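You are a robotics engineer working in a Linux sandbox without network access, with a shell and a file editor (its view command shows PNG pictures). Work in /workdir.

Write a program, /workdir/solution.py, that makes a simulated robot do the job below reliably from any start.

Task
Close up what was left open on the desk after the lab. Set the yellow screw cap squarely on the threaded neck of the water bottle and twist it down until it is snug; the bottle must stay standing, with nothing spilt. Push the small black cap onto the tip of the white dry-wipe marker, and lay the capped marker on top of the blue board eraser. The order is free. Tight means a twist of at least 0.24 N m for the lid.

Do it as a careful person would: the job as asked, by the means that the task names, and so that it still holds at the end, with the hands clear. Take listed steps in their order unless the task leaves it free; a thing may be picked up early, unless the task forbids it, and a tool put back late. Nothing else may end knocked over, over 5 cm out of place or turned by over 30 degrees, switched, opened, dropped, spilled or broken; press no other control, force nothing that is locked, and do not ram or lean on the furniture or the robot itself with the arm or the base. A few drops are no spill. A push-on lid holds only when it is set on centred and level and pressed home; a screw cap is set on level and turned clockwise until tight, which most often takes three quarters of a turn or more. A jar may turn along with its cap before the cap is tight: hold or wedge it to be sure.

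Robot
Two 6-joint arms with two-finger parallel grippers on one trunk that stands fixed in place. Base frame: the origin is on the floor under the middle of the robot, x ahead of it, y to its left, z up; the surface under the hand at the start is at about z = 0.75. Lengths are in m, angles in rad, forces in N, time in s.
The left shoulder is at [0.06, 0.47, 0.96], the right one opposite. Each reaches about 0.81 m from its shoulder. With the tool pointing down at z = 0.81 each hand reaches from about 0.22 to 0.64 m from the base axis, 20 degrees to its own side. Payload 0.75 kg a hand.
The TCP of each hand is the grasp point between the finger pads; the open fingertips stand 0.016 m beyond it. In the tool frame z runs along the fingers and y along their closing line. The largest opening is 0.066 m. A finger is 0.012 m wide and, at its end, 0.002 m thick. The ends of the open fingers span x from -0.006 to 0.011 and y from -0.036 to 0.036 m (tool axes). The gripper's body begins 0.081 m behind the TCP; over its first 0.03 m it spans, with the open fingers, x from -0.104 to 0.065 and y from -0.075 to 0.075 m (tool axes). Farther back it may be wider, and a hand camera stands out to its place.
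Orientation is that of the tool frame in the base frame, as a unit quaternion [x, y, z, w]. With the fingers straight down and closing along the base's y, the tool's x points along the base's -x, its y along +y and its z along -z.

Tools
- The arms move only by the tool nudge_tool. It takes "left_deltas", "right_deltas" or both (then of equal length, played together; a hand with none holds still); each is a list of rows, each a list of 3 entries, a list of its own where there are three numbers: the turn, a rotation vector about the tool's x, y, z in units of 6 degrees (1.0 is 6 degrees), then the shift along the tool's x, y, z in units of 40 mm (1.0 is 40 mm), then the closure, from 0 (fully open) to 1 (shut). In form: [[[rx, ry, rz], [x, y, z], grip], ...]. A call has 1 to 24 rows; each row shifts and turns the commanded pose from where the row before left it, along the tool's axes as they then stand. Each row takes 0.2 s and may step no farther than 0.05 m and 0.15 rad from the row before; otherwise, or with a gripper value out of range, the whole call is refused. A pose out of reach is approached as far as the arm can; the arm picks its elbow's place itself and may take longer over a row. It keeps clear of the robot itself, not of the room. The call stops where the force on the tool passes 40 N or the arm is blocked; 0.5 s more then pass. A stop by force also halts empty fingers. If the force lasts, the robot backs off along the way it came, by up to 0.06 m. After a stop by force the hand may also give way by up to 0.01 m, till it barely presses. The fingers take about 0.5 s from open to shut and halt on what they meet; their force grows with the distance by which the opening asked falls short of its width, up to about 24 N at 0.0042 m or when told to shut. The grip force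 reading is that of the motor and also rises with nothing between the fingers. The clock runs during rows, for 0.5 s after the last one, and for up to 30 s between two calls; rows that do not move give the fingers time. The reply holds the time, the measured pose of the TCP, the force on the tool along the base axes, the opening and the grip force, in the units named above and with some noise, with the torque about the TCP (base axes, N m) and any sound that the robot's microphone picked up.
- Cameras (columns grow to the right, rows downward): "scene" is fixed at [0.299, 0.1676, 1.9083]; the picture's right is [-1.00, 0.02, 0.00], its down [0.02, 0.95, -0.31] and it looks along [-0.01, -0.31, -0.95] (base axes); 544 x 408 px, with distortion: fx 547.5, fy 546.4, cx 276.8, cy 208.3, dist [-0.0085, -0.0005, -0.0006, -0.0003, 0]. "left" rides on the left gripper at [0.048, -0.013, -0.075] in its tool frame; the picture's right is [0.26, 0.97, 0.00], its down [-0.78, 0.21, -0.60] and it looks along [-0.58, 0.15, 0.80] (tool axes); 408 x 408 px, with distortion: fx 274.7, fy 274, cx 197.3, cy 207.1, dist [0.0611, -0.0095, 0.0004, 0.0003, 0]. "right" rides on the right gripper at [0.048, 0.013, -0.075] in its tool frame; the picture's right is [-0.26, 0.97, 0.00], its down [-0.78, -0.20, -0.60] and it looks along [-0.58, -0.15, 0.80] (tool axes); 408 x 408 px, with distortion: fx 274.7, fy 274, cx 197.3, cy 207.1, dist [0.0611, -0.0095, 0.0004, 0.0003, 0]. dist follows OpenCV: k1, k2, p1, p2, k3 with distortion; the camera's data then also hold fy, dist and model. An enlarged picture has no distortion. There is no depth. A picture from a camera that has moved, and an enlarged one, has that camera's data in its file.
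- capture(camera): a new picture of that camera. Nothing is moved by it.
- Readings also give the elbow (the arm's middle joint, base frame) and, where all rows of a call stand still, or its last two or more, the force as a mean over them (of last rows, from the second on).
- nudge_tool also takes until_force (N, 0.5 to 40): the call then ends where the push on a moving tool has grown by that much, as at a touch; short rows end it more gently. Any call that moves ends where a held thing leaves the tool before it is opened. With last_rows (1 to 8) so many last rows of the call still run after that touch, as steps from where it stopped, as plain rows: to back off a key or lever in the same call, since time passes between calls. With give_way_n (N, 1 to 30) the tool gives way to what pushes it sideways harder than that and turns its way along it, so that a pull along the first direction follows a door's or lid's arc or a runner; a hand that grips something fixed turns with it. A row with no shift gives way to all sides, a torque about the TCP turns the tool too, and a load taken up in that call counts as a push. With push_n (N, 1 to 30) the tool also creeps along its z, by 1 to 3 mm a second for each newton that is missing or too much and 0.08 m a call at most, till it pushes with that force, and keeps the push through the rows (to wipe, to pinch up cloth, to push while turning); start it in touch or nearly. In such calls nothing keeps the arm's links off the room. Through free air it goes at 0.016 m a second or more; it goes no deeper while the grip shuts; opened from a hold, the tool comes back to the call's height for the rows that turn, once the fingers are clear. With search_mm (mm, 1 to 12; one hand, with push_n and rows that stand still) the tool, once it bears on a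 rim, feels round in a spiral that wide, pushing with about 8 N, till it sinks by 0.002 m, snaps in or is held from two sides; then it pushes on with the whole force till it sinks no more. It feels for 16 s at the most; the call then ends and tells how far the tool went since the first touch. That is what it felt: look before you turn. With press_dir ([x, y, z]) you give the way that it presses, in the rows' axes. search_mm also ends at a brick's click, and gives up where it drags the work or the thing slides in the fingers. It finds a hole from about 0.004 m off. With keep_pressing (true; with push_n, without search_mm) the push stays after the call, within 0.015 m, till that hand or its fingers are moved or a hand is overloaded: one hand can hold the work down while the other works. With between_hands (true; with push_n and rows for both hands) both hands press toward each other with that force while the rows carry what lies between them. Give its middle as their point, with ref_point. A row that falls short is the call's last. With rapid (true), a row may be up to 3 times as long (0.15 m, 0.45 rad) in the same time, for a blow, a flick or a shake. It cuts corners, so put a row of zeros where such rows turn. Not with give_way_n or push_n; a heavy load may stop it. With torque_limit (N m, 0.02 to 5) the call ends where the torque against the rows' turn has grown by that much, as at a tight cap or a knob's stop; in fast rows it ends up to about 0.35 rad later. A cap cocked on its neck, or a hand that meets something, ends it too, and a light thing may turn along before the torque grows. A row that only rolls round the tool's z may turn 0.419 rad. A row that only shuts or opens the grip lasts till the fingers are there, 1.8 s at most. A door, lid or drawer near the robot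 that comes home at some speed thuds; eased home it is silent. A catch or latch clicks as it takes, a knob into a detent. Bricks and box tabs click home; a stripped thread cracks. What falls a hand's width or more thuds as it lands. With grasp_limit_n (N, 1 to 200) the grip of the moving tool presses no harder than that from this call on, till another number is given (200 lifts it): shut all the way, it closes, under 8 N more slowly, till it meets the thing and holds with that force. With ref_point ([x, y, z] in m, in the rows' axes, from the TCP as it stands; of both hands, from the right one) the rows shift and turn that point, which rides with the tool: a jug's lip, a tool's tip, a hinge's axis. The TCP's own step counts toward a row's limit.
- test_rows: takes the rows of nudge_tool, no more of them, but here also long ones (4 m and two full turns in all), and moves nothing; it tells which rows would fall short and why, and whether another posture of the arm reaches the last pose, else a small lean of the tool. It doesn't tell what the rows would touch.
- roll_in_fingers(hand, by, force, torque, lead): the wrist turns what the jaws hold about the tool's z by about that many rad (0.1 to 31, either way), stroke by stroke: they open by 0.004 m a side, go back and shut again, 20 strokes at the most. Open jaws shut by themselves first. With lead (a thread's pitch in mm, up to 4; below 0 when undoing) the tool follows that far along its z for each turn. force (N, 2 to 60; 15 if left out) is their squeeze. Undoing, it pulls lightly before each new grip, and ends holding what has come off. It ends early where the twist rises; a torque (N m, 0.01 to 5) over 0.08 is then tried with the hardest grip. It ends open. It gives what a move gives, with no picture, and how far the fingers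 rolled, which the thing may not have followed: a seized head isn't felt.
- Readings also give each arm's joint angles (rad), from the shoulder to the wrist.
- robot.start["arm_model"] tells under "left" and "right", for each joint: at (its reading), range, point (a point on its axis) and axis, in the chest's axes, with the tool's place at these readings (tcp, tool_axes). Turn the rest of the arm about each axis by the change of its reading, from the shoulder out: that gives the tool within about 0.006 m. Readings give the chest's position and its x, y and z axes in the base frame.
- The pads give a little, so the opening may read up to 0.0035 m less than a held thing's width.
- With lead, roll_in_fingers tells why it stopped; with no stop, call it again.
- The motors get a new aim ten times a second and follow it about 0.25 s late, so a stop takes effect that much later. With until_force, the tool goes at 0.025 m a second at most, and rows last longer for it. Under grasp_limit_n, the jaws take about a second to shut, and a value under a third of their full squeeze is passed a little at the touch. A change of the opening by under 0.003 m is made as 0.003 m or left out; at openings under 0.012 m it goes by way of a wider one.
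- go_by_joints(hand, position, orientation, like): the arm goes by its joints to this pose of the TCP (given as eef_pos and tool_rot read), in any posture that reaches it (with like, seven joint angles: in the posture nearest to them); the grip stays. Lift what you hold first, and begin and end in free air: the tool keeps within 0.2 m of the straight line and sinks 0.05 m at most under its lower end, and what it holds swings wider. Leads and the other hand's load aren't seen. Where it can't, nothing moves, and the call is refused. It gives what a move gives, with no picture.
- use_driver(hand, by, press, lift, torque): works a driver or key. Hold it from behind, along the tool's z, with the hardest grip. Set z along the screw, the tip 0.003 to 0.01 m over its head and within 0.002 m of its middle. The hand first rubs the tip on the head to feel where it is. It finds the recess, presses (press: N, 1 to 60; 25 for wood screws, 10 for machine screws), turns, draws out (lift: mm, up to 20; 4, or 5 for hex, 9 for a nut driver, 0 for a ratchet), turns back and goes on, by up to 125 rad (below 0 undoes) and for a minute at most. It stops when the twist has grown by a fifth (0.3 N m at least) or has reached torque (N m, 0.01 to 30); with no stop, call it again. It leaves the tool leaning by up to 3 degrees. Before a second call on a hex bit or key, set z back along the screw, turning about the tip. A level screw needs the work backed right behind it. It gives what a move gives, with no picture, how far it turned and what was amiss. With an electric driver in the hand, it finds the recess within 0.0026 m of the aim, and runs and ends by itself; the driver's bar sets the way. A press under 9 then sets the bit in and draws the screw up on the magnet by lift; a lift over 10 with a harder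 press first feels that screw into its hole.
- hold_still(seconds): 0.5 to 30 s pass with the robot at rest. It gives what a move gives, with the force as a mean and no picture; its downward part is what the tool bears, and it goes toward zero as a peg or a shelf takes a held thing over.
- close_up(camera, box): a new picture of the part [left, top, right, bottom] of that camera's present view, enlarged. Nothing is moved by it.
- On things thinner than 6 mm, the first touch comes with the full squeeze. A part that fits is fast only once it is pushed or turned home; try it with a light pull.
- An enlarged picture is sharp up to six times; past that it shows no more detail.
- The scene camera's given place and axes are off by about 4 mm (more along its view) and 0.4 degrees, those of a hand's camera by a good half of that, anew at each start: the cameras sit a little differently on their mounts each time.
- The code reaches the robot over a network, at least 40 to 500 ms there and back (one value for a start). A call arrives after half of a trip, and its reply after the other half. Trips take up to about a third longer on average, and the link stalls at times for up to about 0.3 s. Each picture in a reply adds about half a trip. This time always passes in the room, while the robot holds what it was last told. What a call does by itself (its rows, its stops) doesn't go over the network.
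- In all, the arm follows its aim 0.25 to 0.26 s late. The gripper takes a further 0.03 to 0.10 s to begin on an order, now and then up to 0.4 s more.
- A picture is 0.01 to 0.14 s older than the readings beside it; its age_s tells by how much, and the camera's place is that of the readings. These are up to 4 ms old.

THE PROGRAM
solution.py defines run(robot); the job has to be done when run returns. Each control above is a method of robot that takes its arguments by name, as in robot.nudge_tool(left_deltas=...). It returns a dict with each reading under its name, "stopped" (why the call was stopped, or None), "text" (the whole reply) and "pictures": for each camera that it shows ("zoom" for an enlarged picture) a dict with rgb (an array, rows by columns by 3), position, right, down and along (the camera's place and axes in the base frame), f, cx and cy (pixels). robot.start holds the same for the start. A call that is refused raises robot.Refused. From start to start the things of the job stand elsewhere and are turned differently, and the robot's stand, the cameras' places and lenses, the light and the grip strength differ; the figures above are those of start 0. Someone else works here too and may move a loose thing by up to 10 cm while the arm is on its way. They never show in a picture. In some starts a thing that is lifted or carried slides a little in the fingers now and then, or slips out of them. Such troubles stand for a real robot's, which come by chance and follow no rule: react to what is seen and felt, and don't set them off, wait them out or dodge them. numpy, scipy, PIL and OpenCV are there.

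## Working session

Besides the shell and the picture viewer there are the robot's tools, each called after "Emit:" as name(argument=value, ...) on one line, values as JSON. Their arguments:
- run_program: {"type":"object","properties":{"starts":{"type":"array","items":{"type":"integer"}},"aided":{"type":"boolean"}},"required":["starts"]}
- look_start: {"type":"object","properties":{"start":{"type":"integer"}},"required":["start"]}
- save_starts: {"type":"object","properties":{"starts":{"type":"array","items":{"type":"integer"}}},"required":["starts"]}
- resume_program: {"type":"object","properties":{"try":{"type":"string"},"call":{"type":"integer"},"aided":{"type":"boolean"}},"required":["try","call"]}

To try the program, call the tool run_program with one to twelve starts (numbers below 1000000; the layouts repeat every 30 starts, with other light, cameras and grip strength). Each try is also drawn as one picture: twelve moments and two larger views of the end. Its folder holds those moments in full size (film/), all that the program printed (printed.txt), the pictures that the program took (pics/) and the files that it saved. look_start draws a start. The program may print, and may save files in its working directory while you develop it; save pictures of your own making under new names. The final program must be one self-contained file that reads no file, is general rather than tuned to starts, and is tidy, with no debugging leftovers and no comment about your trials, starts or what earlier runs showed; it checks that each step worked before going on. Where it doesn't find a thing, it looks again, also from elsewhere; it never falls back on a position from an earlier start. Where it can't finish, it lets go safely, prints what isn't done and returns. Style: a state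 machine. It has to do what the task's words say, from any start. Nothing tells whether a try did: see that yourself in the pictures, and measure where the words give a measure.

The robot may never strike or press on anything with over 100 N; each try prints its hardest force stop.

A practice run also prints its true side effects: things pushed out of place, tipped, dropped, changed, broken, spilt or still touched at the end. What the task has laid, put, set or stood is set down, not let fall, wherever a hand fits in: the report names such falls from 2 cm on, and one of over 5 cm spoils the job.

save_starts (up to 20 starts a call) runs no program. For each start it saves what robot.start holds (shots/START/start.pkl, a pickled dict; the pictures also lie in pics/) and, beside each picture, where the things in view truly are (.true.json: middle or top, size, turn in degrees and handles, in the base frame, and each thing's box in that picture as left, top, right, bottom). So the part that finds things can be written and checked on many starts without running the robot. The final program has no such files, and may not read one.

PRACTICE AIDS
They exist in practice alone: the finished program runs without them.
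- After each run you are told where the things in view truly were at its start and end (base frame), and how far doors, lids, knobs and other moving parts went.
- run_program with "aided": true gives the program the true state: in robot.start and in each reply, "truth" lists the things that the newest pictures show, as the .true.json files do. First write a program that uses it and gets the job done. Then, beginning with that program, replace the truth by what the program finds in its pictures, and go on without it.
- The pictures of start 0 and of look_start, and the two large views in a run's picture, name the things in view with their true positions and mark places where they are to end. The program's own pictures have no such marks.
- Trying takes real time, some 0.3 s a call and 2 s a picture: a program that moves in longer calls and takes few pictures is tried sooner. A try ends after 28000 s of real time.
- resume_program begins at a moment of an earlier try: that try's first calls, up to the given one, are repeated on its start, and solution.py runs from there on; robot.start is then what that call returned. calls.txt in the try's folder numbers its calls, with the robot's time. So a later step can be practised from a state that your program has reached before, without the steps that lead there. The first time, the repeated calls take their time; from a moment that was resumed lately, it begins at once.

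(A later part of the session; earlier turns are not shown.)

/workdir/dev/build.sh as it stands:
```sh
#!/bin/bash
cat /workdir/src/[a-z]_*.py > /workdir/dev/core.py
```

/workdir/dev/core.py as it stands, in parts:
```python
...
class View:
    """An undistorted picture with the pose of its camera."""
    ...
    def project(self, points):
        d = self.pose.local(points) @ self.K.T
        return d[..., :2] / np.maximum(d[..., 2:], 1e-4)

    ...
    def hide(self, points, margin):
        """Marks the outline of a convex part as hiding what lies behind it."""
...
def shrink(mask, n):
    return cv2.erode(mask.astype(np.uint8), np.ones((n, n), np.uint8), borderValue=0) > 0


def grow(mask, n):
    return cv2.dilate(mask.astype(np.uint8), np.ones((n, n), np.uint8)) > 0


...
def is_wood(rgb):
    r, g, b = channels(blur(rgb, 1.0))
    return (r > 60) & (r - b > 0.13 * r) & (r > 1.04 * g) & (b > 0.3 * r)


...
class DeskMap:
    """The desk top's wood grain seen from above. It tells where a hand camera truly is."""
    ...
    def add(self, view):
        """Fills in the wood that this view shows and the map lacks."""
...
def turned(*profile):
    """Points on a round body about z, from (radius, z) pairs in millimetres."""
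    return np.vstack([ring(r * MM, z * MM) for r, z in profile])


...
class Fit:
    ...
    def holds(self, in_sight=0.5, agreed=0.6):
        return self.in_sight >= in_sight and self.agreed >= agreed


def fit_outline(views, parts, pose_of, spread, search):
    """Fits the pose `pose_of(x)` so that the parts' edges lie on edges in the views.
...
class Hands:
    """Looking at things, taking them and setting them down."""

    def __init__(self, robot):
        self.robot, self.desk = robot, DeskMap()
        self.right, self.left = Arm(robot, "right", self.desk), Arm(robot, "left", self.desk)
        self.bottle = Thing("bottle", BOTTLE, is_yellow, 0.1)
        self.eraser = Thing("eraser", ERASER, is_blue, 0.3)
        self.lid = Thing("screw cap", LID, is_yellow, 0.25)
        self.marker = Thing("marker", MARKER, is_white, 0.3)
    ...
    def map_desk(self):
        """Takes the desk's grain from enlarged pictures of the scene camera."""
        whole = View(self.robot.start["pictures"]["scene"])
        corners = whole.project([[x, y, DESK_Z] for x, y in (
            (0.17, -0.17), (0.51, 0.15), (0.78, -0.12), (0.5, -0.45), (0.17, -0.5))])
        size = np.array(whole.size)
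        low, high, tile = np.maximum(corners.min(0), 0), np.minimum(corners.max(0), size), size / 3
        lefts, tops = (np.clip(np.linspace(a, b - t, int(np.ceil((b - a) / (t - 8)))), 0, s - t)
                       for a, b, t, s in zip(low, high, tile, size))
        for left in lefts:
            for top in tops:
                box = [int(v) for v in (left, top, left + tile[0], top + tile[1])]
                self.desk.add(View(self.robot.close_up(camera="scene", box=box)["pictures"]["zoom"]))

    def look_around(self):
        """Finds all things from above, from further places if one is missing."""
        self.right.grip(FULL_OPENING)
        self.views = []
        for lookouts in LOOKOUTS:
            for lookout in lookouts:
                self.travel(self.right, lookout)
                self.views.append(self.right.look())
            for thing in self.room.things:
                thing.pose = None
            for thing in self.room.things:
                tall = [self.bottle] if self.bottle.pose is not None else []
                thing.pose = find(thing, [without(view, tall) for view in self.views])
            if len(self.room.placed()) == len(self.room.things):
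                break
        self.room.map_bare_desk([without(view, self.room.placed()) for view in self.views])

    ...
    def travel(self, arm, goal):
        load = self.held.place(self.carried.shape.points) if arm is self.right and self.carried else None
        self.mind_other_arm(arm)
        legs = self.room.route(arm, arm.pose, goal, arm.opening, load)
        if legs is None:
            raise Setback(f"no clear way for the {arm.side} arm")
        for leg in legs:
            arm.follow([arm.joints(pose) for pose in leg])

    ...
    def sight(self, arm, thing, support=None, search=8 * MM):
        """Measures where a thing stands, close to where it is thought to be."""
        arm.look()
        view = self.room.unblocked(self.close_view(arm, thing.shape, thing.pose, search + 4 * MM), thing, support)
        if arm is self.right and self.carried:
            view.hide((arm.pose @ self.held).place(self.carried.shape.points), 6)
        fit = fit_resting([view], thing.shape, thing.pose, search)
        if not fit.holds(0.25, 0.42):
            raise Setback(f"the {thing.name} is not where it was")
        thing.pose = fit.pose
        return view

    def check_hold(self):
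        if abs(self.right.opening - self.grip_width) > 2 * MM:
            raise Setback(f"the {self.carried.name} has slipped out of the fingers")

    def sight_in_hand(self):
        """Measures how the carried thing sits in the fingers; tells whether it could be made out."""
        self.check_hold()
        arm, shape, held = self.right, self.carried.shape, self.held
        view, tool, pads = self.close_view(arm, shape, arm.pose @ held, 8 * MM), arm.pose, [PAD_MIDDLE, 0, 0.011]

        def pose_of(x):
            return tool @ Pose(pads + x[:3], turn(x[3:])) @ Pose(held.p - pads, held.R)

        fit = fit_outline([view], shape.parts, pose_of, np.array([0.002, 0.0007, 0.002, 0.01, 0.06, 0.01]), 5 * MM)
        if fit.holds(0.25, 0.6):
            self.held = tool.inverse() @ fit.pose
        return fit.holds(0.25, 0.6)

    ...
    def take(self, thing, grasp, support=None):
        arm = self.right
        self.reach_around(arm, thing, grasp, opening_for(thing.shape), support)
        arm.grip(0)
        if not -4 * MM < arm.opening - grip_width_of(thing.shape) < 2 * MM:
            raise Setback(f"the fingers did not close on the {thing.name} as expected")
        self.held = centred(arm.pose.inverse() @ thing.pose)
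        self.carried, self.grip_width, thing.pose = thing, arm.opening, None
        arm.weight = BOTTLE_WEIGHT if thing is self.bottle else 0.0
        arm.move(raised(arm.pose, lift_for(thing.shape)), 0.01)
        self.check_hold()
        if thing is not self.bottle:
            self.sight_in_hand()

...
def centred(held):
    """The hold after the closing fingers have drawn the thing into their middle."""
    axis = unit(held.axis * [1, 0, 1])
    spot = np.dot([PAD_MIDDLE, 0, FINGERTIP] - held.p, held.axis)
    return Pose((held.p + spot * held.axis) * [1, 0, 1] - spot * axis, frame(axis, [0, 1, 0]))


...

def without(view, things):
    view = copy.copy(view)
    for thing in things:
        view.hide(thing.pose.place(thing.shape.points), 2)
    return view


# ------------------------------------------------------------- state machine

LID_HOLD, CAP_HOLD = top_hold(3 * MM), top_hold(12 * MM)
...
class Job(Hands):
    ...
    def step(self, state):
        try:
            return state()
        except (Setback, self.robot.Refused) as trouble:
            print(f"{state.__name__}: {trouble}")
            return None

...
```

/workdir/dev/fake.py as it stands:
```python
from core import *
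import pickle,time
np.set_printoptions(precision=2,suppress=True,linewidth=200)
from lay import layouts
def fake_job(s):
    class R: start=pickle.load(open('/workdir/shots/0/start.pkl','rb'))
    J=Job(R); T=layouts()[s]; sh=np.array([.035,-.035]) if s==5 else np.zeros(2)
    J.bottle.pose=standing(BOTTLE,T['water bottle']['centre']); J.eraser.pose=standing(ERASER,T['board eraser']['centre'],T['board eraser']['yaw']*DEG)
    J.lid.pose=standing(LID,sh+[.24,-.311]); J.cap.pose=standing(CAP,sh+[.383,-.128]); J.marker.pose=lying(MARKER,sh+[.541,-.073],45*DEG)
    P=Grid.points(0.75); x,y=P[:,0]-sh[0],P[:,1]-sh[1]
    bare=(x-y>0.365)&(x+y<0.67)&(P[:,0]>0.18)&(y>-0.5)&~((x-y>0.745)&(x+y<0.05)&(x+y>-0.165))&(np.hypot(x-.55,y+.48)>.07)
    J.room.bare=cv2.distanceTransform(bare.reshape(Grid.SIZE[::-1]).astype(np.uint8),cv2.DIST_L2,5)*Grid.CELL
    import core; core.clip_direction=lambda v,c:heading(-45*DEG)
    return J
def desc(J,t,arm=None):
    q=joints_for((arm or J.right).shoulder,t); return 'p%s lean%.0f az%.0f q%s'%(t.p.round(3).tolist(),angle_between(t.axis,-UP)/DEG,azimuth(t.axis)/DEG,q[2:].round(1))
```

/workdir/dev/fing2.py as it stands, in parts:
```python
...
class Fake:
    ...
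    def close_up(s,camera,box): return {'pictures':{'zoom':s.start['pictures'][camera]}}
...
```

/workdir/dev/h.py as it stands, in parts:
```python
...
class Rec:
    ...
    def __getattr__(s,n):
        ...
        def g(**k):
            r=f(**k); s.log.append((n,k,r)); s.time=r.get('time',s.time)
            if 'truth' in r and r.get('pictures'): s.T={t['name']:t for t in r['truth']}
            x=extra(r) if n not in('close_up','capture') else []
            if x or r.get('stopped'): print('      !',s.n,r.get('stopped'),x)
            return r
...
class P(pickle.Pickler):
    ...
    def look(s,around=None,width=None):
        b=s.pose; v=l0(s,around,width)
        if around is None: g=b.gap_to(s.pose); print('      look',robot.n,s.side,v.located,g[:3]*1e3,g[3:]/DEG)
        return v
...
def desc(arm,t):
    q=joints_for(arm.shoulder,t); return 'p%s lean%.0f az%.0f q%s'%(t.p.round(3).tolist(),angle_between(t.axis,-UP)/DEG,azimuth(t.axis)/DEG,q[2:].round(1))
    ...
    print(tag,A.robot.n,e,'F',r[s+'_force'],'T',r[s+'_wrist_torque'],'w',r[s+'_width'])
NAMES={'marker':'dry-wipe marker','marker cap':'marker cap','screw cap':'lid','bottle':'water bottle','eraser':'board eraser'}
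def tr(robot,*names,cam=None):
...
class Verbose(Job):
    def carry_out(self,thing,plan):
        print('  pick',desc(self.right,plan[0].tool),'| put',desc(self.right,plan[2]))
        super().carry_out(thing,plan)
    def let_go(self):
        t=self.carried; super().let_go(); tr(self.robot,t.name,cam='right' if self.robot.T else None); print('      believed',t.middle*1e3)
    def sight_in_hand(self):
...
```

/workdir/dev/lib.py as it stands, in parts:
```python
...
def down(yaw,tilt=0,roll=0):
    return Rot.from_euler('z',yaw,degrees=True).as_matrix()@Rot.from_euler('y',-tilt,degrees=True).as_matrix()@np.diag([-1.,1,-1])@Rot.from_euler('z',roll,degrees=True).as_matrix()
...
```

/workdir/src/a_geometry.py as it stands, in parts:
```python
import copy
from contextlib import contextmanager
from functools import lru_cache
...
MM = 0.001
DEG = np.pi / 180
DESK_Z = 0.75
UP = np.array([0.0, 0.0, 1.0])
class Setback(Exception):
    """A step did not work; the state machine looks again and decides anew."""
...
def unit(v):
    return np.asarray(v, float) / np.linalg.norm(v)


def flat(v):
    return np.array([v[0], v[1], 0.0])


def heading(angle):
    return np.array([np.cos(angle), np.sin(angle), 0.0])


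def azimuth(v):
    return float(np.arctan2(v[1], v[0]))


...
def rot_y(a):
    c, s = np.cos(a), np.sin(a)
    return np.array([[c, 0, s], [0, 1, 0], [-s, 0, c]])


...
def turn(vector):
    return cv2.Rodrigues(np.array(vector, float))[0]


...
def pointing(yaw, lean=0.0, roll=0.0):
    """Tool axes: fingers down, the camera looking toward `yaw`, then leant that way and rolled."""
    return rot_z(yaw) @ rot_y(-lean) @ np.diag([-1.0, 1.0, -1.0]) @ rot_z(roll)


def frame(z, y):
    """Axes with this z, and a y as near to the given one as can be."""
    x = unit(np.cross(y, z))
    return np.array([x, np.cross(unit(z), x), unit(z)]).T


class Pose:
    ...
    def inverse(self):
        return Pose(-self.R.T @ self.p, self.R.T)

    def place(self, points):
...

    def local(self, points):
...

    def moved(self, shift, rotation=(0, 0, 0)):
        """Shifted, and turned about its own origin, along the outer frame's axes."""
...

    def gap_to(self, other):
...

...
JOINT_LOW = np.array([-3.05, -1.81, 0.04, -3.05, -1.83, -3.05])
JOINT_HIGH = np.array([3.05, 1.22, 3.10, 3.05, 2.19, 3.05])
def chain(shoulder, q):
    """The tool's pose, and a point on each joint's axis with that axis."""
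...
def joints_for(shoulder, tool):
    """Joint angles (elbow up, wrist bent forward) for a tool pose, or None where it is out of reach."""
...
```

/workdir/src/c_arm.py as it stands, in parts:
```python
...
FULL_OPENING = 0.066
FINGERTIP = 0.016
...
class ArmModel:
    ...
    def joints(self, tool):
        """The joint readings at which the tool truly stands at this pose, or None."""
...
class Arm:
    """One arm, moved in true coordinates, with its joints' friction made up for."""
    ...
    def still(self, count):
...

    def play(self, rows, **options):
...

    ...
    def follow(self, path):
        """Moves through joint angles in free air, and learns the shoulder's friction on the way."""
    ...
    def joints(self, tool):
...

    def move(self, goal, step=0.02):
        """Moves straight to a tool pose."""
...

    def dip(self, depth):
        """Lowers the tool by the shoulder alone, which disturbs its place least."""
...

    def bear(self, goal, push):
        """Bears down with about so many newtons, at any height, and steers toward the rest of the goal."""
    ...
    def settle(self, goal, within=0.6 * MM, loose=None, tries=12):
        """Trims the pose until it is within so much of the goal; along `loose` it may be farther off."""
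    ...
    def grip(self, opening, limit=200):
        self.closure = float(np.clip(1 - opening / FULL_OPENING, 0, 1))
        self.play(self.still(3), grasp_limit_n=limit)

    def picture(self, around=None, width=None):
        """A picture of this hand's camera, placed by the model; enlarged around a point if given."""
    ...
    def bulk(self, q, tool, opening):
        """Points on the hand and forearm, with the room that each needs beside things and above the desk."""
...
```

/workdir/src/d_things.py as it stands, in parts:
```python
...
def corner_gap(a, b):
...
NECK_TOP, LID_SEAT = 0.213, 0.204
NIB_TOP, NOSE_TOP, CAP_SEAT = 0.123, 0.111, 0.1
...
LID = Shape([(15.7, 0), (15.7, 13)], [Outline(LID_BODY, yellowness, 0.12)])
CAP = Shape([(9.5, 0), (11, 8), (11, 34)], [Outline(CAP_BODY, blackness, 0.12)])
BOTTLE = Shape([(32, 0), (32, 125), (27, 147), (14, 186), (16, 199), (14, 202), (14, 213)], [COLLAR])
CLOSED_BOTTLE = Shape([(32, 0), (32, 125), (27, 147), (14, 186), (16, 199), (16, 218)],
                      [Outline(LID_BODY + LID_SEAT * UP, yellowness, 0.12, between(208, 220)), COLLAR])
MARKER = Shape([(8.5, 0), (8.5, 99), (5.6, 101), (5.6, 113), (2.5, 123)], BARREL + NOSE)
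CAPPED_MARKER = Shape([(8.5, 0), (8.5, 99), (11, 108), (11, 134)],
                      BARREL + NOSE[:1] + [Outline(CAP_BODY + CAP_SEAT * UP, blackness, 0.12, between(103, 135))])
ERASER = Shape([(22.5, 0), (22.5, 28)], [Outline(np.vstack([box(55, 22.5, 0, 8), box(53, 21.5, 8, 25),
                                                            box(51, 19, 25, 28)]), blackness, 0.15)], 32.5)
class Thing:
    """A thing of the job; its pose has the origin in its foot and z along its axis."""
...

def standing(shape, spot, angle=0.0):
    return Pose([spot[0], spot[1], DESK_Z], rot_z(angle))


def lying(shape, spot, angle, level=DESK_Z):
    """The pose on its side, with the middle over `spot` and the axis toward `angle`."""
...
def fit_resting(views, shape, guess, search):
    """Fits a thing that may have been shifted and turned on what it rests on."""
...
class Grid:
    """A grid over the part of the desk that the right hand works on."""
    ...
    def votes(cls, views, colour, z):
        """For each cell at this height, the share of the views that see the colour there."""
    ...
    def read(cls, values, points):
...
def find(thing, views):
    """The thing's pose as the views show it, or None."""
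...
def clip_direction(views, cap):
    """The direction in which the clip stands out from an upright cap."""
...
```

```bash
cd /workdir; cat > src/e_plan.py <<'E'
# ------------------------------------------------------------------ planning

PADS = np.array([3.5, 0.0, 11.0]) * MM
BACK_OFF = 0.04


def hold(angle, spot, depth):
    """A thing's pose in the tool frame: its axis at `angle` from the fingers', the pads `spot` along it."""
    axes = rot_y(angle)
    return Pose([PADS[0], 0, depth] - spot * axes[:, 2], axes)


def top_hold(tips):
    """A hold from straight above, with the fingertips so high over the thing's foot."""
    return hold(np.pi, tips, FINGERTIP)


def side_holds(shape, degrees, spots):
    """Holds across a round thing that keep the fingertips off the desk while it lies."""
    reach = min(shape.radius, 9.5 * MM) - 2 * MM
    return [hold(a, spot, FINGERTIP - (reach - 5 * MM * abs(np.cos(a))) / abs(np.sin(a)))
            for a in np.array(degrees) * DEG for spot in spots]


def width_in(shape, held):
    """How wide the thing is between the pads."""
    return 2 * np.interp(held.local(PADS)[2], shape.heights, shape.radii)


def opening_for(shape, held):
    return min(width_in(shape, held) + 0.016, FULL_OPENING)


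def lift_for(shape):
    return 0.014 if shape in (BOTTLE, CLOSED_BOTTLE) else 0.045


def tool_for(pose, held, closing):
    """The tool pose that has a round thing at `pose`, with the fingers closing about along `closing`."""
    return Pose(pose.p, frame(pose.axis, closing)) @ Pose(held.p, frame(held.axis, [0, 1, 0])).inverse()


def tools_for(pose, held):
    if abs(pose.axis[2]) > 0.9:
        lines = [heading(a) for a in np.arange(0, 2 * np.pi, np.pi / 12)]
    else:
        lines = [np.cross(UP, pose.axis), np.cross(pose.axis, UP)]
    return [tool for tool in (tool_for(pose, held, line) for line in lines) if tool.axis[2] < -0.1]


def backed(tool, distance=BACK_OFF):
    return tool.moved(-distance * tool.axis)


def raised(tool, distance):
    return tool.moved(distance * UP)


Grasp = namedtuple("Grasp", "held tool ease")
Transfer = namedtuple("Transfer", "thing grasp goal tool support")


class Room:
    """What stands where, and which poses and ways of the arms keep clear of it."""

    def __init__(self, things):
        self.things = things
        self.bare = None
        self.other_arm = None
        self.random = np.random.default_rng(0)

    @contextmanager
    def supposing(self, thing, pose):
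        actual, thing.pose = thing.pose, pose
        try:
            yield
        finally:
            thing.pose = actual

    def mind(self, arm, tool):
        """Takes the arm that does not move, at this tool pose, as an obstacle."""
        points = arm.bulk(joints_for(arm.shoulder, tool), tool, FULL_OPENING)[0]
        skin = points[-10:, None] + 0.04 * np.vstack([np.eye(3), -np.eye(3)])
        self.other_arm = cKDTree(np.vstack([points, skin.reshape(-1, 3)]))

    def placed(self):
        return [thing for thing in self.things if thing.pose is not None]

    def unblocked(self, view, thing, support=None):
        """The view, with the other things marked that stand in front of this one."""
        def distance(other):
            return np.linalg.norm(other.middle - view.pose.p)

        return without(view, [other for other in self.placed()
                              if other is not support and distance(other) < distance(thing)])

    def map_bare_desk(self, views):
        """Notes for each place how far the bare desk top reaches around it; the job's things don't count."""
        bare = Grid.votes(views, lambda rgb, wood: is_wood(rgb), DESK_Z) > 0.4
        for thing in self.placed():
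            bare |= (thing.gap(Grid.points(DESK_Z + 5 * MM)) < 0.012).reshape(bare.shape)
        bare = shrink(grow(bare, 7), 7)
        self.bare = cv2.distanceTransform(bare.astype(np.uint8), cv2.DIST_L2, 5) * Grid.CELL

    def spots(self, thing, needed, ample, near):
        """Places on the desk with `needed` room around them; roomy ones (up to `ample`) and near ones first."""
        points = Grid.points(DESK_Z + 5 * MM).reshape(*Grid.SIZE[::-1], 3)[::8, ::8].reshape(-1, 3)
        with self.supposing(thing, None):
            room = np.minimum(Grid.read(self.bare, points), self.gap(points, arms=False))
        merit = np.minimum(room, ample) - 0.1 * np.linalg.norm(near[:2] - points[:, :2], axis=1)
        return [points[k] for k in np.argsort(-merit) if room[k] >= needed]

    def gap(self, points, support=None, arms=True):
        """The distance of points from the things, the robot's platform, and the rim of the working space."""
        x, y, z = points.T
        gaps = [corner_gap(x - 0.18, z - 0.833), corner_gap(y + 0.495, z - 0.94),
                np.minimum(0.67 - x - y, 1.14 - x + y) / np.sqrt(2)]
        gaps += [thing.gap(points) for thing in self.placed() if thing is not support]
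        if arms and self.other_arm is not None:
            gaps.append(self.other_arm.query(points, distance_upper_bound=0.09)[0] - 0.012)
        return np.min(gaps, 0)

    @staticmethod
    def posture(arm, tool):
        """Joint angles for a tool pose if the arm takes it with ease, else None."""
        q = joints_for(arm.shoulder, tool)
        if q is None or np.any(q < JOINT_LOW + 0.14) or np.any(q > JOINT_HIGH - 0.14):
            return None
        return q if q[2] > 0.86 and q[4] > 0.26 and abs(q[3]) < 2.45 else None

    def clearance(self, arm, tool, opening, load=None, support=None, q=None):
        """How much more room than needed the arm and its load (points in the tool frame) have."""
        q = self.posture(arm, tool) if q is None else q
        if q is None:
            return -1.0
        points, beside, above = arm.bulk(q, tool, opening)
        low = points[:, 2] - DESK_Z if support is None else np.minimum(points[:, 2] - DESK_Z, support.gap(points))
        spare, headroom = np.min(self.gap(points, support) - beside), np.min(low - above)
        if load is not None:
            carried = tool.place(load)
            spare = min(spare, np.min(self.gap(carried, support)) - 5 * MM)
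            headroom = min(headroom, carried[:, 2].min() - DESK_Z + 3 * MM)
            if Grid.read(self.bare, carried.mean(0))[0] <= 0:
                headroom = min(headroom, -2 * MM)
        return spare if headroom >= 0 else min(spare, headroom)

    def ease(self, arm, thing, held, tool, support=None):
        """How well the hand can take the thing, or leave it, at this tool pose; None if it cannot."""
        q, opening = self.posture(arm, tool), opening_for(thing.shape, held)
        if q is None:
            return None
        with self.supposing(thing, tool @ held):
            if any(self.clearance(arm, backed(tool, d), opening, None, support) < 0 for d in (0, 0.02, BACK_OFF)):
                return None
        with self.supposing(thing, None):
            spare = min(self.clearance(arm, raised(tool, d), opening, held.place(thing.shape.points), support)
                        for d in (0, lift_for(thing.shape)))
        if spare < 0:
            return None
        return min(spare, 0.02) / 0.02 + min(q[4], 0.7) + min(q[2], 1.1) - 0.1 * abs(q[3]) - 0.03 * abs(q[5])

    def grasps(self, arm, thing, holds, support=None, allowed=None):
        """The ways to take a thing while the hand's camera looks down on it, the easiest first."""
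        found = []
        for rank, held in enumerate(holds):
            for tool in tools_for(thing.pose, held):
                if (tool @ arm.camera).axis[2] < -0.3 and (allowed is None or allowed(tool)):
                    ease = self.ease(arm, thing, held, tool, support)
                    if ease is not None:
                        found.append(Grasp(held, tool, ease - 0.03 * rank))
        return sorted(found, key=lambda grasp: -grasp.ease)

    def transfer(self, arm, thing, grasps, goals, support=None, then=None):
        """A way to move the thing to the first of the goals from which `then` is possible; or None."""
        lift = lift_for(thing.shape)
        for goal in goals if grasps else []:
            options = []
            for grasp, tool in self.pairings(thing, grasps, goal):
                ease = self.ease(arm, thing, grasp.held, tool, support)
                if ease is not None:
                    options.append((grasp.ease + ease - 0.1 * effort(arm, grasp.tool, tool), grasp, tool))
            with self.supposing(thing, goal):
                if not options or (then is not None and not then()):
                    continue
            for _, grasp, tool in sorted(options, key=lambda option: -option[0])[:3]:
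                with self.supposing(thing, None):
                    if self.route(arm, raised(grasp.tool, lift), raised(tool, lift), width_in(thing.shape, grasp.held),
                                  grasp.held.place(thing.shape.points), 120):
                        return Transfer(thing, grasp, goal, tool, support)
        return None

    @staticmethod
    def pairings(thing, grasps, goal):
        """Grasps, each with a tool pose that has the thing at the goal. The bottle is never turned."""
        if thing.shape in (BOTTLE, CLOSED_BOTTLE):
            return [(grasp, grasp.tool.moved(goal.p - thing.pose.p)) for grasp in grasps[:6]]
        return [(grasp, tool) for grasp in grasps[:14] for tool in tools_for(goal, grasp.held)]

    def is_clear(self, arm, legs, start, goal, opening, load):
        """Whether a way is clear; the margin grows with the distance from its ends."""
        poses = [pose for leg in legs for pose in leg]
        slack = min(0.0, self.clearance(arm, start, opening, load, q=joints_for(arm.shoulder, start)))
        for index in self.random.permutation(len(poses)):
            pose = poses[index]
            q = joints_for(arm.shoulder, pose)
            if q is None or q[2] < 0.78 or q[4] < 0.2 or np.any(q < JOINT_LOW + 0.1) or np.any(q > JOINT_HIGH - 0.1):
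                return False
            gone, left = (np.linalg.norm(pose.gap_to(end) * [1, 1, 1, 0.1, 0.1, 0.1]) for end in (start, goal))
            if self.clearance(arm, pose, opening, load, q=q) < min(8 * MM, 0.2 * left, 0.2 * gone + slack) - 1e-4:
                return False
        return True

    def detours(self, arm, start, goal, tries):
        """Lists of waypoints, from plain and low ones to wide and high ones."""
        direct = leg_between(arm, start, goal)
        top = max(start.p[2], goal.p[2])
        yield []
        for attempt in range(tries if direct else 0):
            wide, high = 0.03 + 0.002 * min(attempt, 50), 0.003 * max(0, min(attempt - 40, 100))
            if attempt % 4 == 0 and top + high > min(start.p[2], goal.p[2]) + 0.02:
                points = [raised(end, top + high - end.p[2]) for end in (start, goal)]
                points = [pose.moved(flat(arm.shoulder - pose.p) * self.random.uniform(0, wide)) for pose in points]
            else:
                picks = sorted(self.random.integers(len(direct), size=1 + attempt % 2))
                points = [direct[k].moved(flat(self.random.normal(0, wide, 3)) + UP * self.random.uniform(
                    0, top + high - direct[k].p[2] + 1e-6), UP * self.random.normal(0, 6 * wide)) for k in picks]
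            yield points

    def route(self, arm, start, goal, opening, load=None, tries=400):
        """A clear way between two tool poses as a list of legs, or None."""
        for points in self.detours(arm, start, goal, tries):
            stops = [start, *points, goal]
            legs = [leg_between(arm, first, second) for first, second in zip(stops, stops[1:])]
            if all(legs) and self.is_clear(arm, legs, start, goal, opening, load):
                return legs
        return None


def effort(arm, first, second):
    return np.abs(joints_for(arm.shoulder, first) - joints_for(arm.shoulder, second)).sum()


def leg_between(arm, first, second):
    """Tool poses on a straight line, turned as they are when the joints go evenly."""
    q0, q1 = joints_for(arm.shoulder, first), joints_for(arm.shoulder, second)
    if q0 is None or q1 is None:
        return []
    count = int(max(np.linalg.norm(second.p - first.p) / 0.025, np.linalg.norm(q1 - q0) / 0.13)) + 1
    return [Pose(first.p + t * (second.p - first.p), chain(arm.shoulder, q0 + t * (q1 - q0))[0].R)
            for t in np.arange(1, count + 1) / count]


E
cat > src/f_job.py <<'E'
# -------------------------------------------------------------------- skills

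RIGHT_ASIDE = Pose([0.3, -0.6, 1.2], pointing(-30 * DEG))
LEFT_ASIDE = Pose([0.2, 0.3, 1.15], pointing(0))
LOOKOUTS = [[Pose(p, pointing(yaw * DEG, lean * DEG)) for *p, yaw, lean in poses] for poses in (
    [(0.27, -0.33, 1.12, 20, -15), (0.42, -0.34, 1.09, 120, -15), (0.38, -0.22, 1.08, 45, -8),
     (0.25, -0.18, 1.12, -40, -15)],
    [(0.24, -0.38, 1.17, 60, -10), (0.33, -0.4, 1.15, 0, -10), (0.43, -0.2, 1.06, -30, -10),
     (0.33, -0.14, 1.08, -90, -15)])]
BOTTLE_WEIGHT = 4.0


def centred(held):
    """The hold after the closing fingers have drawn the thing into their middle."""
    axis, spot = unit(held.axis * [1, 0, 1]), held.local(PADS)[2]
    return Pose((held.p + spot * held.axis) * [1, 0, 1] - spot * axis, frame(axis, [0, 1, 0]))


class Hands:
    """Looking at things, taking them and setting them down."""

    def __init__(self, robot):
        self.robot, self.desk = robot, DeskMap()
        self.right, self.left = Arm(robot, "right", self.desk), Arm(robot, "left", self.desk)
        self.bottle = Thing("bottle", BOTTLE, is_yellow, 0.1)
        self.eraser = Thing("eraser", ERASER, is_blue, 0.3)
        self.lid = Thing("screw cap", LID, is_yellow, 0.25)
        self.marker = Thing("marker", MARKER, is_white, 0.3)
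        self.cap = Thing("marker cap", CAP, is_black, 0.5)
        self.room = Room([self.bottle, self.eraser, self.lid, self.marker, self.cap])
        self.views = []
        self.carried = self.held = self.grip_width = self.taken_from = None

    def map_desk(self):
        """Takes the desk's grain from enlarged pictures of the scene camera."""
        whole = View(self.robot.start["pictures"]["scene"])
        corners = whole.project([[x, y, DESK_Z] for x, y in (
            (0.17, -0.17), (0.51, 0.15), (0.78, -0.12), (0.5, -0.45), (0.17, -0.5))])
        size = np.array(whole.size)
        low, high, tile = np.maximum(corners.min(0), 0), np.minimum(corners.max(0), size), size / 3
        lefts, tops = (np.clip(np.linspace(a, b - t, int(np.ceil((b - a) / (t - 8)))), 0, s - t)
                       for a, b, t, s in zip(low, high, tile, size))
        for left in lefts:
            for top in tops:
                box = [int(v) for v in (left, top, left + tile[0], top + tile[1])]
                self.desk.add(View(self.robot.close_up(camera="scene", box=box)["pictures"]["zoom"]))

    def look_around(self):
        """Finds all things from above, from further places if one is missing."""
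        self.views = []
        for lookouts in LOOKOUTS:
            for lookout in lookouts:
                self.travel(self.right, lookout)
                self.right.grip(FULL_OPENING)
                self.views.append(self.right.look())
            for thing in self.room.things:
                thing.pose = None
            for thing in self.room.things:
                tall = [self.bottle] if self.bottle.pose is not None else []
                thing.pose = find(thing, [without(view, tall) for view in self.views])
            if len(self.room.placed()) == len(self.room.things):
                break
        self.room.map_bare_desk([without(view, self.room.placed()) for view in self.views])

    def travel(self, arm, goal):
        other = self.left if arm is self.right else self.right
        load = self.held.place(self.carried.shape.points) if arm is self.right and self.carried else None
        self.room.mind(other, other.pose)
        legs = self.room.route(arm, arm.pose, goal, arm.opening, load)
        if legs is None:
            raise Setback(f"no clear way for the {arm.side} arm")
        for leg in legs:
            arm.follow([arm.joints(pose) for pose in leg])

    def close_view(self, shape, pose, margin):
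        points = pose.place(np.vstack([part.body for part in shape.parts]))
        middle = (points.min(0) + points.max(0)) / 2
        return self.right.look(middle, 2 * (np.linalg.norm(points - middle, axis=1).max() + margin))

    def sight(self, thing, support=None, search=8 * MM):
        """Measures where a thing stands, close to where it is thought to be."""
        self.right.look()
        view = self.room.unblocked(self.close_view(thing.shape, thing.pose, search + 4 * MM), thing, support)
        if self.carried:
            view.hide((self.right.pose @ self.held).place(self.carried.shape.points), 6)
        fit = fit_resting([view], thing.shape, thing.pose, search)
        if not fit.holds(0.25, 0.42):
            raise Setback(f"the {thing.name} is not where it was")
        thing.pose = fit.pose

    def examine(self, thing, support=None):
        """Goes to a place above a thing and looks whether it stands as it should."""
        arm, top = self.right, thing.pose.place(thing.shape.points)[:, 2].max()
        for height in (0.07, 0.15, 0.25):
            above = flat(thing.middle) + (top + height) * UP
            tools = [Pose(above - 0.04 * heading(yaw), pointing(yaw)) for yaw in np.arange(0, 2 * np.pi, np.pi / 6)]
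            tools = [tool for tool in tools if self.room.clearance(arm, tool, FULL_OPENING) > 8 * MM]
            if tools:
                self.travel(arm, min(tools, key=lambda tool: effort(arm, arm.pose, tool)))
                break
        self.sight(thing, support)

    def still_holds(self):
        return abs(self.right.opening - self.grip_width) < 4 * MM

    def check_hold(self):
        if not self.still_holds():
            raise Setback(f"the {self.carried.name} has slipped out of the fingers")

    def sight_in_hand(self):
        """Measures how the carried thing sits in the fingers; tells whether it could be made out."""
        self.check_hold()
        shape, held, tool = self.carried.shape, self.held, self.right.pose
        view = self.close_view(shape, tool @ held, 8 * MM)

        def pose_of(x):
            return tool @ Pose(PADS + x[:3], turn(x[3:])) @ Pose(held.p - PADS, held.R)

        fit = fit_outline([view], shape.parts, pose_of, np.array([0.002, 0.0007, 0.002, 0.01, 0.06, 0.01]), 5 * MM)
        if fit.holds(0.25, 0.5):
            self.held = tool.inverse() @ fit.pose
        return fit.holds(0.25, 0.5)

    def close_on(self, arm, thing, grasp, limit=200):
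        """Brings the open fingers the last way around a thing and shuts them."""
        tool = tool_for(thing.pose, grasp.held, grasp.tool.R[:, 1])
        arm.move(backed(tool, 4 * MM), 0.01)
        arm.settle(tool, 0.7 * MM)
        arm.grip(0, limit)
        if not -6 * MM < arm.opening - width_in(thing.shape, grasp.held) < 4 * MM:
            raise Setback(f"the fingers did not close on the {thing.name} as expected")

    def seize(self, thing, grasp, support=None):
        """Takes hold of a thing with the right hand, looking at it on the way."""
        arm, opening = self.right, opening_for(thing.shape, grasp.held)
        for distance in (0.1, BACK_OFF):
            stop = backed(tool_for(thing.pose, grasp.held, grasp.tool.R[:, 1]), distance)
            if distance == BACK_OFF or self.room.clearance(arm, stop, opening) > 4 * MM:
                arm.grip(opening)
                self.travel(arm, stop)
                self.sight(thing, support)
        self.close_on(arm, thing, grasp)
        self.carried, self.held, self.grip_width = thing, centred(arm.pose.inverse() @ thing.pose), arm.opening
        self.taken_from, thing.pose = thing.pose, None

    def take(self, thing, grasp, support=None):
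        arm = self.right
        self.seize(thing, grasp, support)
        arm.weight = BOTTLE_WEIGHT if thing is self.bottle else 0.0
        arm.move(raised(arm.pose, lift_for(thing.shape)), 0.01)
        self.check_hold()
        self.sight_in_hand()

    def let_go(self):
        """Opens the fingers and draws them back."""
        arm, shape = self.right, self.carried.shape
        self.carried, arm.weight = None, 0.0
        arm.grip(opening_for(shape, self.held))
        arm.move(backed(arm.pose), 0.01)

    def put(self, goal, closing, support=None):
        """Carries the thing to a goal pose, on the desk or on a support, and sets it down there."""
        arm, thing = self.right, self.carried
        self.travel(arm, raised(tool_for(goal, self.held, closing), lift_for(thing.shape)))
        if support is None:
            arm.look()
        else:
            on_support = support.pose.inverse() @ goal
            self.sight(support)
            goal = support.pose @ on_support
        self.sight_in_hand()
        tool = tool_for(goal, self.held, closing)
        arm.move(raised(tool, 4 * MM), 0.01)
        arm.settle(raised(tool, 3 * MM), 0.8 * MM, loose=UP)
        for _ in range(3):
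            if arm.pose.p[2] > tool.p[2]:
                arm.dip(arm.pose.p[2] - tool.p[2] + MM)
        self.check_hold()
        thing.pose = Pose(goal.p + flat((arm.pose @ self.held).p - goal.p), goal.R)
        self.let_go()

    def height_over(self, base):
        return (self.right.pose @ self.held).p[2] - base.pose.p[2]

    def mate(self, base, closing, top, rim):
        """Lowers the carried cap over its base, again and again until it sinks past the rim."""
        arm = self.right

        def tool_at(height, aside=0.0):
            return tool_for(base.pose.moved(UP * height + aside), self.held, closing)

        self.travel(arm, tool_at(top + 0.03))
        self.sight(base)
        for attempt in range(20):
            if attempt % 5 == 0:
                arm.move(tool_at(top + 0.012), 0.006)
                if not self.sight_in_hand():
                    raise Setback(f"the {self.carried.name} sits badly in the fingers")
                self.sight(base, search=4 * MM)
                arm.move(tool_at(top + 5 * MM), 0.004)
                if top > rim:
                    arm.settle(tool_at(top + 4 * MM), MM, loose=UP)
            aside = heading(2.4 * attempt) * 0.7 * MM * (attempt % 5 > 1)
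            arm.move(tool_at(rim + 4.5 * MM, aside), 0.004)
            arm.settle(tool_at(rim + 3.5 * MM, aside), 0.45 * MM, loose=UP)
            for least in (1.0, 2.5):
                arm.dip(self.height_over(base) - rim + 5.5 * MM)
                self.check_hold()
                if self.height_over(base) < rim - 2.5 * MM:
                    return
                if self.height_over(base) > rim - least * MM:
                    break
        raise Setback(f"the {self.carried.name} did not go onto the {base.name}")


E
cat > src/g_states.py <<'E'
# ------------------------------------------------------------- state machine

LID_HOLD, CAP_HOLD, NECK_HOLD = top_hold(3 * MM), top_hold(12 * MM), top_hold(0.193)
PRESS_HOLD, PRESS_OPENING = top_hold(CAPPED_MARKER.length), 8 * MM
STEADY_HOLD = hold(98 * DEG, 0.152, 2 * MM)
LEVEL_HOLDS = side_holds(MARKER, (90, 75, 105, 65, 115, 57, 123, -90, -75, -105, -65, -115, -57, -123), (0.062, 0.04))
RAISING_HOLDS = side_holds(MARKER, (-135, -130, -125), (0.046,))
LOWERING_HOLDS = side_holds(MARKER, (125, 130, 135), (0.058,))
BETWEEN_HANDS = np.array([0.38, -0.14])
TIGHT = 0.42
MOST_SETBACKS = 12


class Job(Hands):
    """Each state does one step and gives the next state; `decide` picks it from what is known."""

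    def __init__(self, robot):
        super().__init__(robot)
        self.plan = None
        self.home = None
        self.capped = self.tight = False
        self.setbacks = 0

    def step(self, state):
        try:
            return state()
        except (Setback, self.robot.Refused) as trouble:
            print(f"{state.__name__}: {trouble}")
            return None

    # What can be done next

    def within_reach(self, spots):
        return [spot for spot in spots if 0.3 < np.linalg.norm(flat(spot - self.right.shoulder)) < 0.53]

    def cap_grasps(self):
        return self.room.grasps(self.right, self.cap, [CAP_HOLD],
                                allowed=lambda tool: abs(tool.R[:, 1] @ self.clip) < 0.55)

    def closing_over(self, base, held, heights, roll=0.0):
        """The best closing line for holding a cap over its base, the wrist rolled about so far; or None."""
        arm, options = self.right, []
        for tool in tools_for(base.pose.moved(UP * heights[0]), held):
            with self.room.supposing(base, None):
                spare = min(self.room.clearance(arm, raised(tool, h - heights[0]), 0.048) for h in heights)
            if spare >= 0:
                options.append((min(spare, 0.015) - 0.01 * abs(joints_for(arm.shoulder, tool)[5] - roll), tool))
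        return max(options, key=lambda option: option[0])[1].R[:, 1] if options else None

    def can_be_capped(self):
        return self.closing_over(self.marker, CAP_HOLD, (CAP_SEAT, NIB_TOP + 0.03)) is not None and self.cap_grasps()

    def plan_standing(self):
        marker = self.marker
        grasps = self.room.grasps(self.right, marker, RAISING_HOLDS)
        spots = self.within_reach(self.room.spots(marker, 0.05, 0.12, marker.middle)) if grasps else []
        return self.room.transfer(self.right, marker, grasps, [standing(MARKER, spot) for spot in spots[:60:2]],
                                  then=self.can_be_capped)

    def plan_laying(self, then):
        marker = self.marker
        grasps = self.room.grasps(self.right, marker, LOWERING_HOLDS if marker.upright else LEVEL_HOLDS)
        spots = self.within_reach(self.room.spots(marker, 0.07, 0.12, marker.middle))
        goals = [lying(marker.shape, spot, a) for spot in spots[:42:3] for a in np.arange(0, 2 * np.pi, np.pi / 8)]
        return self.room.transfer(self.right, marker, grasps, goals, then=then)

    def plan_onto_eraser(self):
        marker, eraser = self.marker, self.eraser
        along = azimuth(eraser.pose.R[:, 0])
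        goals = [lying(marker.shape, eraser.pose.p, along + a, DESK_Z + ERASER.length) for a in (0, np.pi)]
        return self.room.transfer(self.right, marker, self.room.grasps(self.right, marker, LEVEL_HOLDS), goals, eraser)

    def plan_bottle(self, spots, then=None):
        bottle = self.bottle
        return self.room.transfer(self.right, bottle, self.room.grasps(self.right, bottle, [NECK_HOLD]),
                                  [standing(bottle.shape, spot) for spot in spots], then=then)

    def steadying_grasp(self):
        """A hold of the left hand on the bottle that lets the right hand fetch and turn the screw cap."""
        room, found = self.room, None
        room.other_arm = None
        for grasp in room.grasps(self.left, self.bottle, [STEADY_HOLD])[:3]:
            if min(room.clearance(self.left, backed(grasp.tool, d), FULL_OPENING) for d in (0.07, 0.1)) > 0:
                room.mind(self.left, grasp.tool)
                if room.grasps(self.right, self.lid, [LID_HOLD]) and self.closing_over(
                        self.bottle, LID_HOLD, (LID_SEAT, NECK_TOP + 0.03)) is not None:
                    found = grasp
                    break
        room.mind(self.left, self.left.pose)
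        return found

    def marker_is_laid(self):
        x, y, z = np.abs(self.eraser.pose.local(self.marker.middle))
        return self.capped and x < 0.03 and y < 0.015 and z > ERASER.length and not self.marker.upright

    def marker_step(self):
        """The next state of the marker's job with its plan, or None where there is no room for it."""
        if self.capped:
            options = [(self.lay_on_eraser, lambda: not self.marker.upright and self.plan_onto_eraser()),
                       (self.lay_down, lambda: self.plan_laying(self.plan_onto_eraser))]
        elif self.marker.upright:
            options = [(self.press_cap, lambda: self.marker.shape is CAPPED_MARKER),
                       (self.set_cap_on, self.can_be_capped)]
        else:
            options = [(self.stand_up, self.plan_standing), (self.lay_down, lambda: self.plan_laying(self.plan_standing))]
        return first_possible(options)

    def bottle_step(self):
        """The next state of the bottle's job with its plan, or None."""
        if self.tight:
            spots = [self.home.p + d * heading(a) for d in (0, 0.015, 0.03) for a in np.arange(6 if d else 1)]
            return first_possible([(self.shift_bottle, lambda: self.plan_bottle(spots))])
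        spots = self.room.spots(self.bottle, 0.05, 0.06, BETWEEN_HANDS)
        return first_possible([(self.steady_bottle, self.steadying_grasp),
                               (self.shift_bottle, lambda: self.plan_bottle(spots[:120], self.steadying_grasp))])

    # States

    def start(self):
        self.left.move(LEFT_ASIDE, 0.04)
        self.travel(self.right, RIGHT_ASIDE)
        self.map_desk()
        return self.survey

    def survey(self):
        self.look_around()
        self.clip = clip_direction([self.room.unblocked(view, self.cap) for view in self.views], self.cap.pose)
        return self.decide

    def decide(self):
        self.room.mind(self.left, self.left.pose)
        step = None
        if not self.marker_is_laid():
            spots = self.room.spots(self.bottle, 0.05, 0.06, self.bottle.middle)
            step = self.marker_step() or first_possible(
                [(self.shift_bottle, lambda: self.plan_bottle(spots[:200:4], self.marker_step))])
        if step is None and not (self.tight and np.linalg.norm(self.bottle.pose.p - self.home.p) < 0.04):
            step = self.bottle_step()
        if step is None:
            return None
        state, self.plan = step
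        return state

    def carry_out(self):
        thing, grasp, goal, tool, support = self.plan
        self.take(thing, grasp)
        self.put(goal, tool.R[:, 1], support)

    def lay_down(self):
        self.carry_out()
        self.examine(self.plan.thing)
        return self.decide

    def stand_up(self):
        self.carry_out()
        self.examine(self.plan.thing)
        return self.decide

    def set_cap_on(self):
        arm, marker = self.right, self.marker
        self.take(self.cap, self.cap_grasps()[0])
        closing = self.closing_over(marker, CAP_HOLD, (CAP_SEAT, NIB_TOP + 0.03))
        self.mate(marker, closing, NIB_TOP, NOSE_TOP)
        arm.dip(self.height_over(marker) - CAP_SEAT + MM)
        arm.bear(tool_for(marker.pose, self.held, closing), 0)
        marker.shape = CAPPED_MARKER
        self.let_go()
        return self.press_cap

    def press_cap(self):
        arm, marker = self.right, self.marker
        self.sight(marker)
        arm.grip(PRESS_OPENING)
        tool = tool_for(marker.pose, PRESS_HOLD, arm.pose.R[:, 1])
        arm.move(raised(tool, 5 * MM), 0.006)
        arm.settle(raised(tool, 4 * MM), 0.7 * MM, loose=UP)
        arm.dip(arm.pose.p[2] - tool.p[2] + MM)
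        for push in range(3, 31, 3):
            arm.bear(tool, push)
            if "snap" in arm.reply["text"]:
                self.capped = True
                break
        for share in (0.5, 0):
            arm.bear(tool, share * push)
        arm.move(raised(tool, 0.03), 0.008)
        arm.grip(FULL_OPENING)
        self.sight(marker)
        if not self.capped:
            raise Setback("the marker cap did not snap home")
        return self.decide

    def lay_on_eraser(self):
        self.carry_out()
        self.sight(self.marker, self.eraser)
        return self.decide

    def shift_bottle(self):
        self.home = self.home or self.bottle.pose
        self.carry_out()
        self.sight(self.bottle)
        return self.decide

    def steady_bottle(self):
        arm, grasp = self.left, self.plan
        self.home = self.home or self.bottle.pose
        self.examine(self.bottle)
        located = False
        for distance, height in ((0.1, 0.08), (0.1, 0), (BACK_OFF, 0)):
            tool = tool_for(self.bottle.pose, grasp.held, grasp.tool.R[:, 1])
            self.travel(arm, raised(backed(tool, distance), height))
            located = arm.look().located or located
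        self.sight(self.bottle)
        self.close_on(arm, self.bottle, grasp)
        self.sight(self.bottle)
        return self.set_lid_on

    def set_lid_on(self):
        self.room.mind(self.left, self.left.pose)
        self.take(self.lid, self.room.grasps(self.right, self.lid, [LID_HOLD])[0])
        closing = self.closing_over(self.bottle, LID_HOLD, (LID_SEAT, NECK_TOP + 0.03), -2.7)
        self.mate(self.bottle, closing, NECK_TOP, NECK_TOP)
        return self.screw_lid

    def screw_lid(self):
        return None


def first_possible(options):
    for state, planner in options:
        plan = planner()
        if plan:
            return state, plan
    return None
E
python3 - <<'E'
p='/workdir/src/a_geometry.py'
s=open(p).read()
s=s.replace("from contextlib import contextmanager","from collections import namedtuple\nfrom contextlib import contextmanager")
open(p,'w').write(s)
p='/workdir/src/d_things.py'
s=open(p).read()
s=s.replace('''def standing(shape''','''def without(view, things):
    """The view, with these things marked as hiding what lies behind them."""
    view = copy.copy(view)
    for thing in things:
        view.hide(thing.pose.place(thing.shape.points), 2)
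    return view


def standing(shape''',1)
open(p,'w').write(s)
p='/workdir/src/c_arm.py'
s=open(p).read()
s=s.replace('''        self.closure = float(np.clip(1 - opening / FULL_OPENING, 0, 1))
        self.play(self.still(3), grasp_limit_n=limit)''','''        closure = float(np.clip(1 - opening / FULL_OPENING, 0, 1))
        if closure != self.closure:
            self.closure = closure
            self.play(self.still(3), grasp_limit_n=limit)''')
open(p,'w').write(s)
p='/workdir/dev/h.py'
s=open(p).read()
s=s.replace('''    def carry_out(self,thing,plan):
        print('  pick',desc(self.right,plan[0].tool),'| put',desc(self.right,plan[2]))
        super().carry_out(thing,plan)''','''    def carry_out(self):
        print('  ',self.plan.thing.name,'pick',desc(self.right,self.plan.grasp.tool),'| put',desc(self.right,self.plan.tool))
        super().carry_out()''').replace("print('      believed',t.middle*1e3)","t.pose and print('      believed',t.middle*1e3)")
open(p,'w').write(s)
E
bash dev/build.sh; cd dev; cat > t_plan.py <<'E'
from fake import *
import sys
def sim(s):
    J=fake_job(s); J.clip=heading(-45*DEG); J.left.q=joints_for(J.left.shoulder,LEFT_ASIDE); out=[]; T=time.time()
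    for i in range(14):
        t=time.time(); st=J.decide(); dt=time.time()-t
        if st is None: break
        n=st.__name__; p=J.plan; d=''
        if isinstance(p,Transfer):
            if p.thing is J.bottle: J.home=J.home or J.bottle.pose; d=str(p.goal.p[:2].round(2).tolist())
            p.thing.pose=p.goal
            if V: d+=desc(J,p.grasp.tool)+' -> '+desc(J,p.tool)+'\n'
        elif n=='set_cap_on': J.cap.pose=None; J.marker.shape=CAPPED_MARKER; J.capped=True
        elif n=='steady_bottle':
            J.home=J.home or J.bottle.pose; J.lid.pose=None; J.tight=True; J.bottle.shape=CLOSED_BOTTLE; d=desc(J,p.tool,J.left)[23:]
        out.append(n[:9]+d+('(%.0fs)'%dt if dt>2 else ''))
    ok=J.marker_is_laid() and J.tight and np.linalg.norm(J.bottle.pose.p-J.home.p)<0.04
    print(s,'OK' if ok else 'FAIL',' '.join(out),'%.0fs'%(time.time()-T),flush=True)
V=len(sys.argv)>1
for s in [int(a) for a in sys.argv[1:]] or range(30): sim(s)
E
timeout 570 python3 t_plan.py
```

```text
0 OK lay_down stand_up set_cap_o lay_down lay_on_er shift_bot[0.38, -0.14] steady_bolean82 az-90 q[ 1.2 -2.1  0.8 -0.8] shift_bot[0.32, -0.36] 1s
1 OK lay_down stand_up set_cap_o lay_down lay_on_er steady_bo lean82 az-90 q[ 1.2 -2.2  0.6 -0.8] 1s
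2 OK lay_down stand_up set_cap_o lay_down lay_on_er shift_bot[0.38, -0.14] steady_bolean82 az-90 q[ 1.2 -2.1  0.8 -0.8] shift_bot[0.32, -0.36] 1s
3 OK lay_down stand_up set_cap_o lay_down lay_on_er shift_bot[0.38, -0.14] steady_bolean82 az-90 q[ 1.2 -2.1  0.8 -0.8] shift_bot[0.29, -0.38] 1s
4 OK lay_down stand_up set_cap_o lay_down lay_on_er shift_bot[0.38, -0.13] steady_bolean82 az-90 q[ 1.3 -2.1  0.8 -0.8] shift_bot[0.26, -0.4] 1s
5 OK lay_down stand_up set_cap_o lay_down lay_on_er shift_bot[0.38, -0.14] steady_bolean82 az-90 q[ 1.2 -2.1  0.8 -0.8] shift_bot[0.4, -0.34] 1s
6 OK lay_down stand_up set_cap_o lay_down lay_on_er shift_bot[0.38, -0.14] steady_bolean82 az-90 q[ 1.2 -2.1  0.8 -0.8] shift_bot[0.37, -0.3] 1s
7 OK lay_down stand_up set_cap_o lay_down lay_on_er shift_bot[0.38, -0.13] steady_bolean82 az-90 q[ 1.3 -2.1  0.8 -0.8] shift_bot[0.26, -0.22] 1s
8 OK lay_down stand_up set_cap_o lay_down lay_on_er shift_bot[0.36, -0.11] steady_bolean82 az-90 q[ 1.5 -2.1  0.8 -0.7] shift_bot[0.3, -0.37] 1s
9 OK lay_down stand_up set_cap_o lay_down lay_on_er shift_bot[0.38, -0.14] steady_bolean82 az-90 q[ 1.2 -2.1  0.8 -0.8] shift_bot[0.4, -0.24] 1s
10 OK shift_bot[0.44, -0.3] lay_down stand_up set_cap_o lay_down lay_on_er shift_bot[0.38, -0.14] steady_bolean82 az-90 q[ 1.2 -2.1  0.8 -0.8] shift_bot[0.46, -0.27] 2s
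11 OK lay_down stand_up set_cap_o lay_down lay_on_er shift_bot[0.36, -0.13] steady_bo lean82 az-90 q[ 1.4 -2.1  0.8 -0.7] shift_bot[0.46, -0.31] 1s
12 OK lay_down stand_up set_cap_o lay_down lay_on_er shift_bot[0.36, -0.1] steady_bo lean82 az-90 q[ 1.5 -2.1  0.9 -0.7] shift_bot[0.32, -0.29] 1s
13 OK lay_down stand_up set_cap_o lay_down lay_on_er shift_bot[0.38, -0.14] steady_bolean82 az-90 q[ 1.2 -2.1  0.8 -0.8] shift_bot[0.28, -0.24] 1s
14 OK lay_down stand_up set_cap_o lay_down lay_on_er shift_bot[0.38, -0.14] steady_bolean82 az-90 q[ 1.2 -2.1  0.8 -0.8] shift_bot[0.46, -0.33] 1s
15 OK lay_down stand_up set_cap_o lay_down lay_on_er shift_bot[0.38, -0.14] steady_bolean82 az-90 q[ 1.2 -2.1  0.8 -0.8] shift_bot[0.31, -0.34] 1s
16 OK shift_bot[0.48, -0.29] lay_down stand_up set_cap_o lay_down lay_on_er shift_bot[0.43, -0.13] steady_bo lean82 az-30 q[1.2 2.  0.8 0.9] shift_bot[0.45, -0.28] 2s
17 OK lay_down stand_up set_cap_o lay_down lay_on_er shift_bot[0.38, -0.14] steady_bolean82 az-90 q[ 1.2 -2.1  0.8 -0.8] shift_bot[0.3, -0.38] 1s
18 OK lay_down stand_up set_cap_o lay_down lay_on_er shift_bot[0.36, -0.13] steady_bo lean82 az-90 q[ 1.4 -2.1  0.8 -0.7] shift_bot[0.45, -0.3] 1s
19 OK lay_down stand_up set_cap_o lay_down lay_on_er shift_bot[0.4, -0.11] steady_bolean82 az-90 q[ 1.3 -2.   0.8 -0.8] shift_bot[0.25, -0.22] 1s
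20 OK lay_down stand_up set_cap_o lay_down lay_on_er shift_bot[0.36, -0.11] steady_bolean82 az-90 q[ 1.5 -2.1  0.8 -0.7] shift_bot[0.46, -0.27] 1s
```

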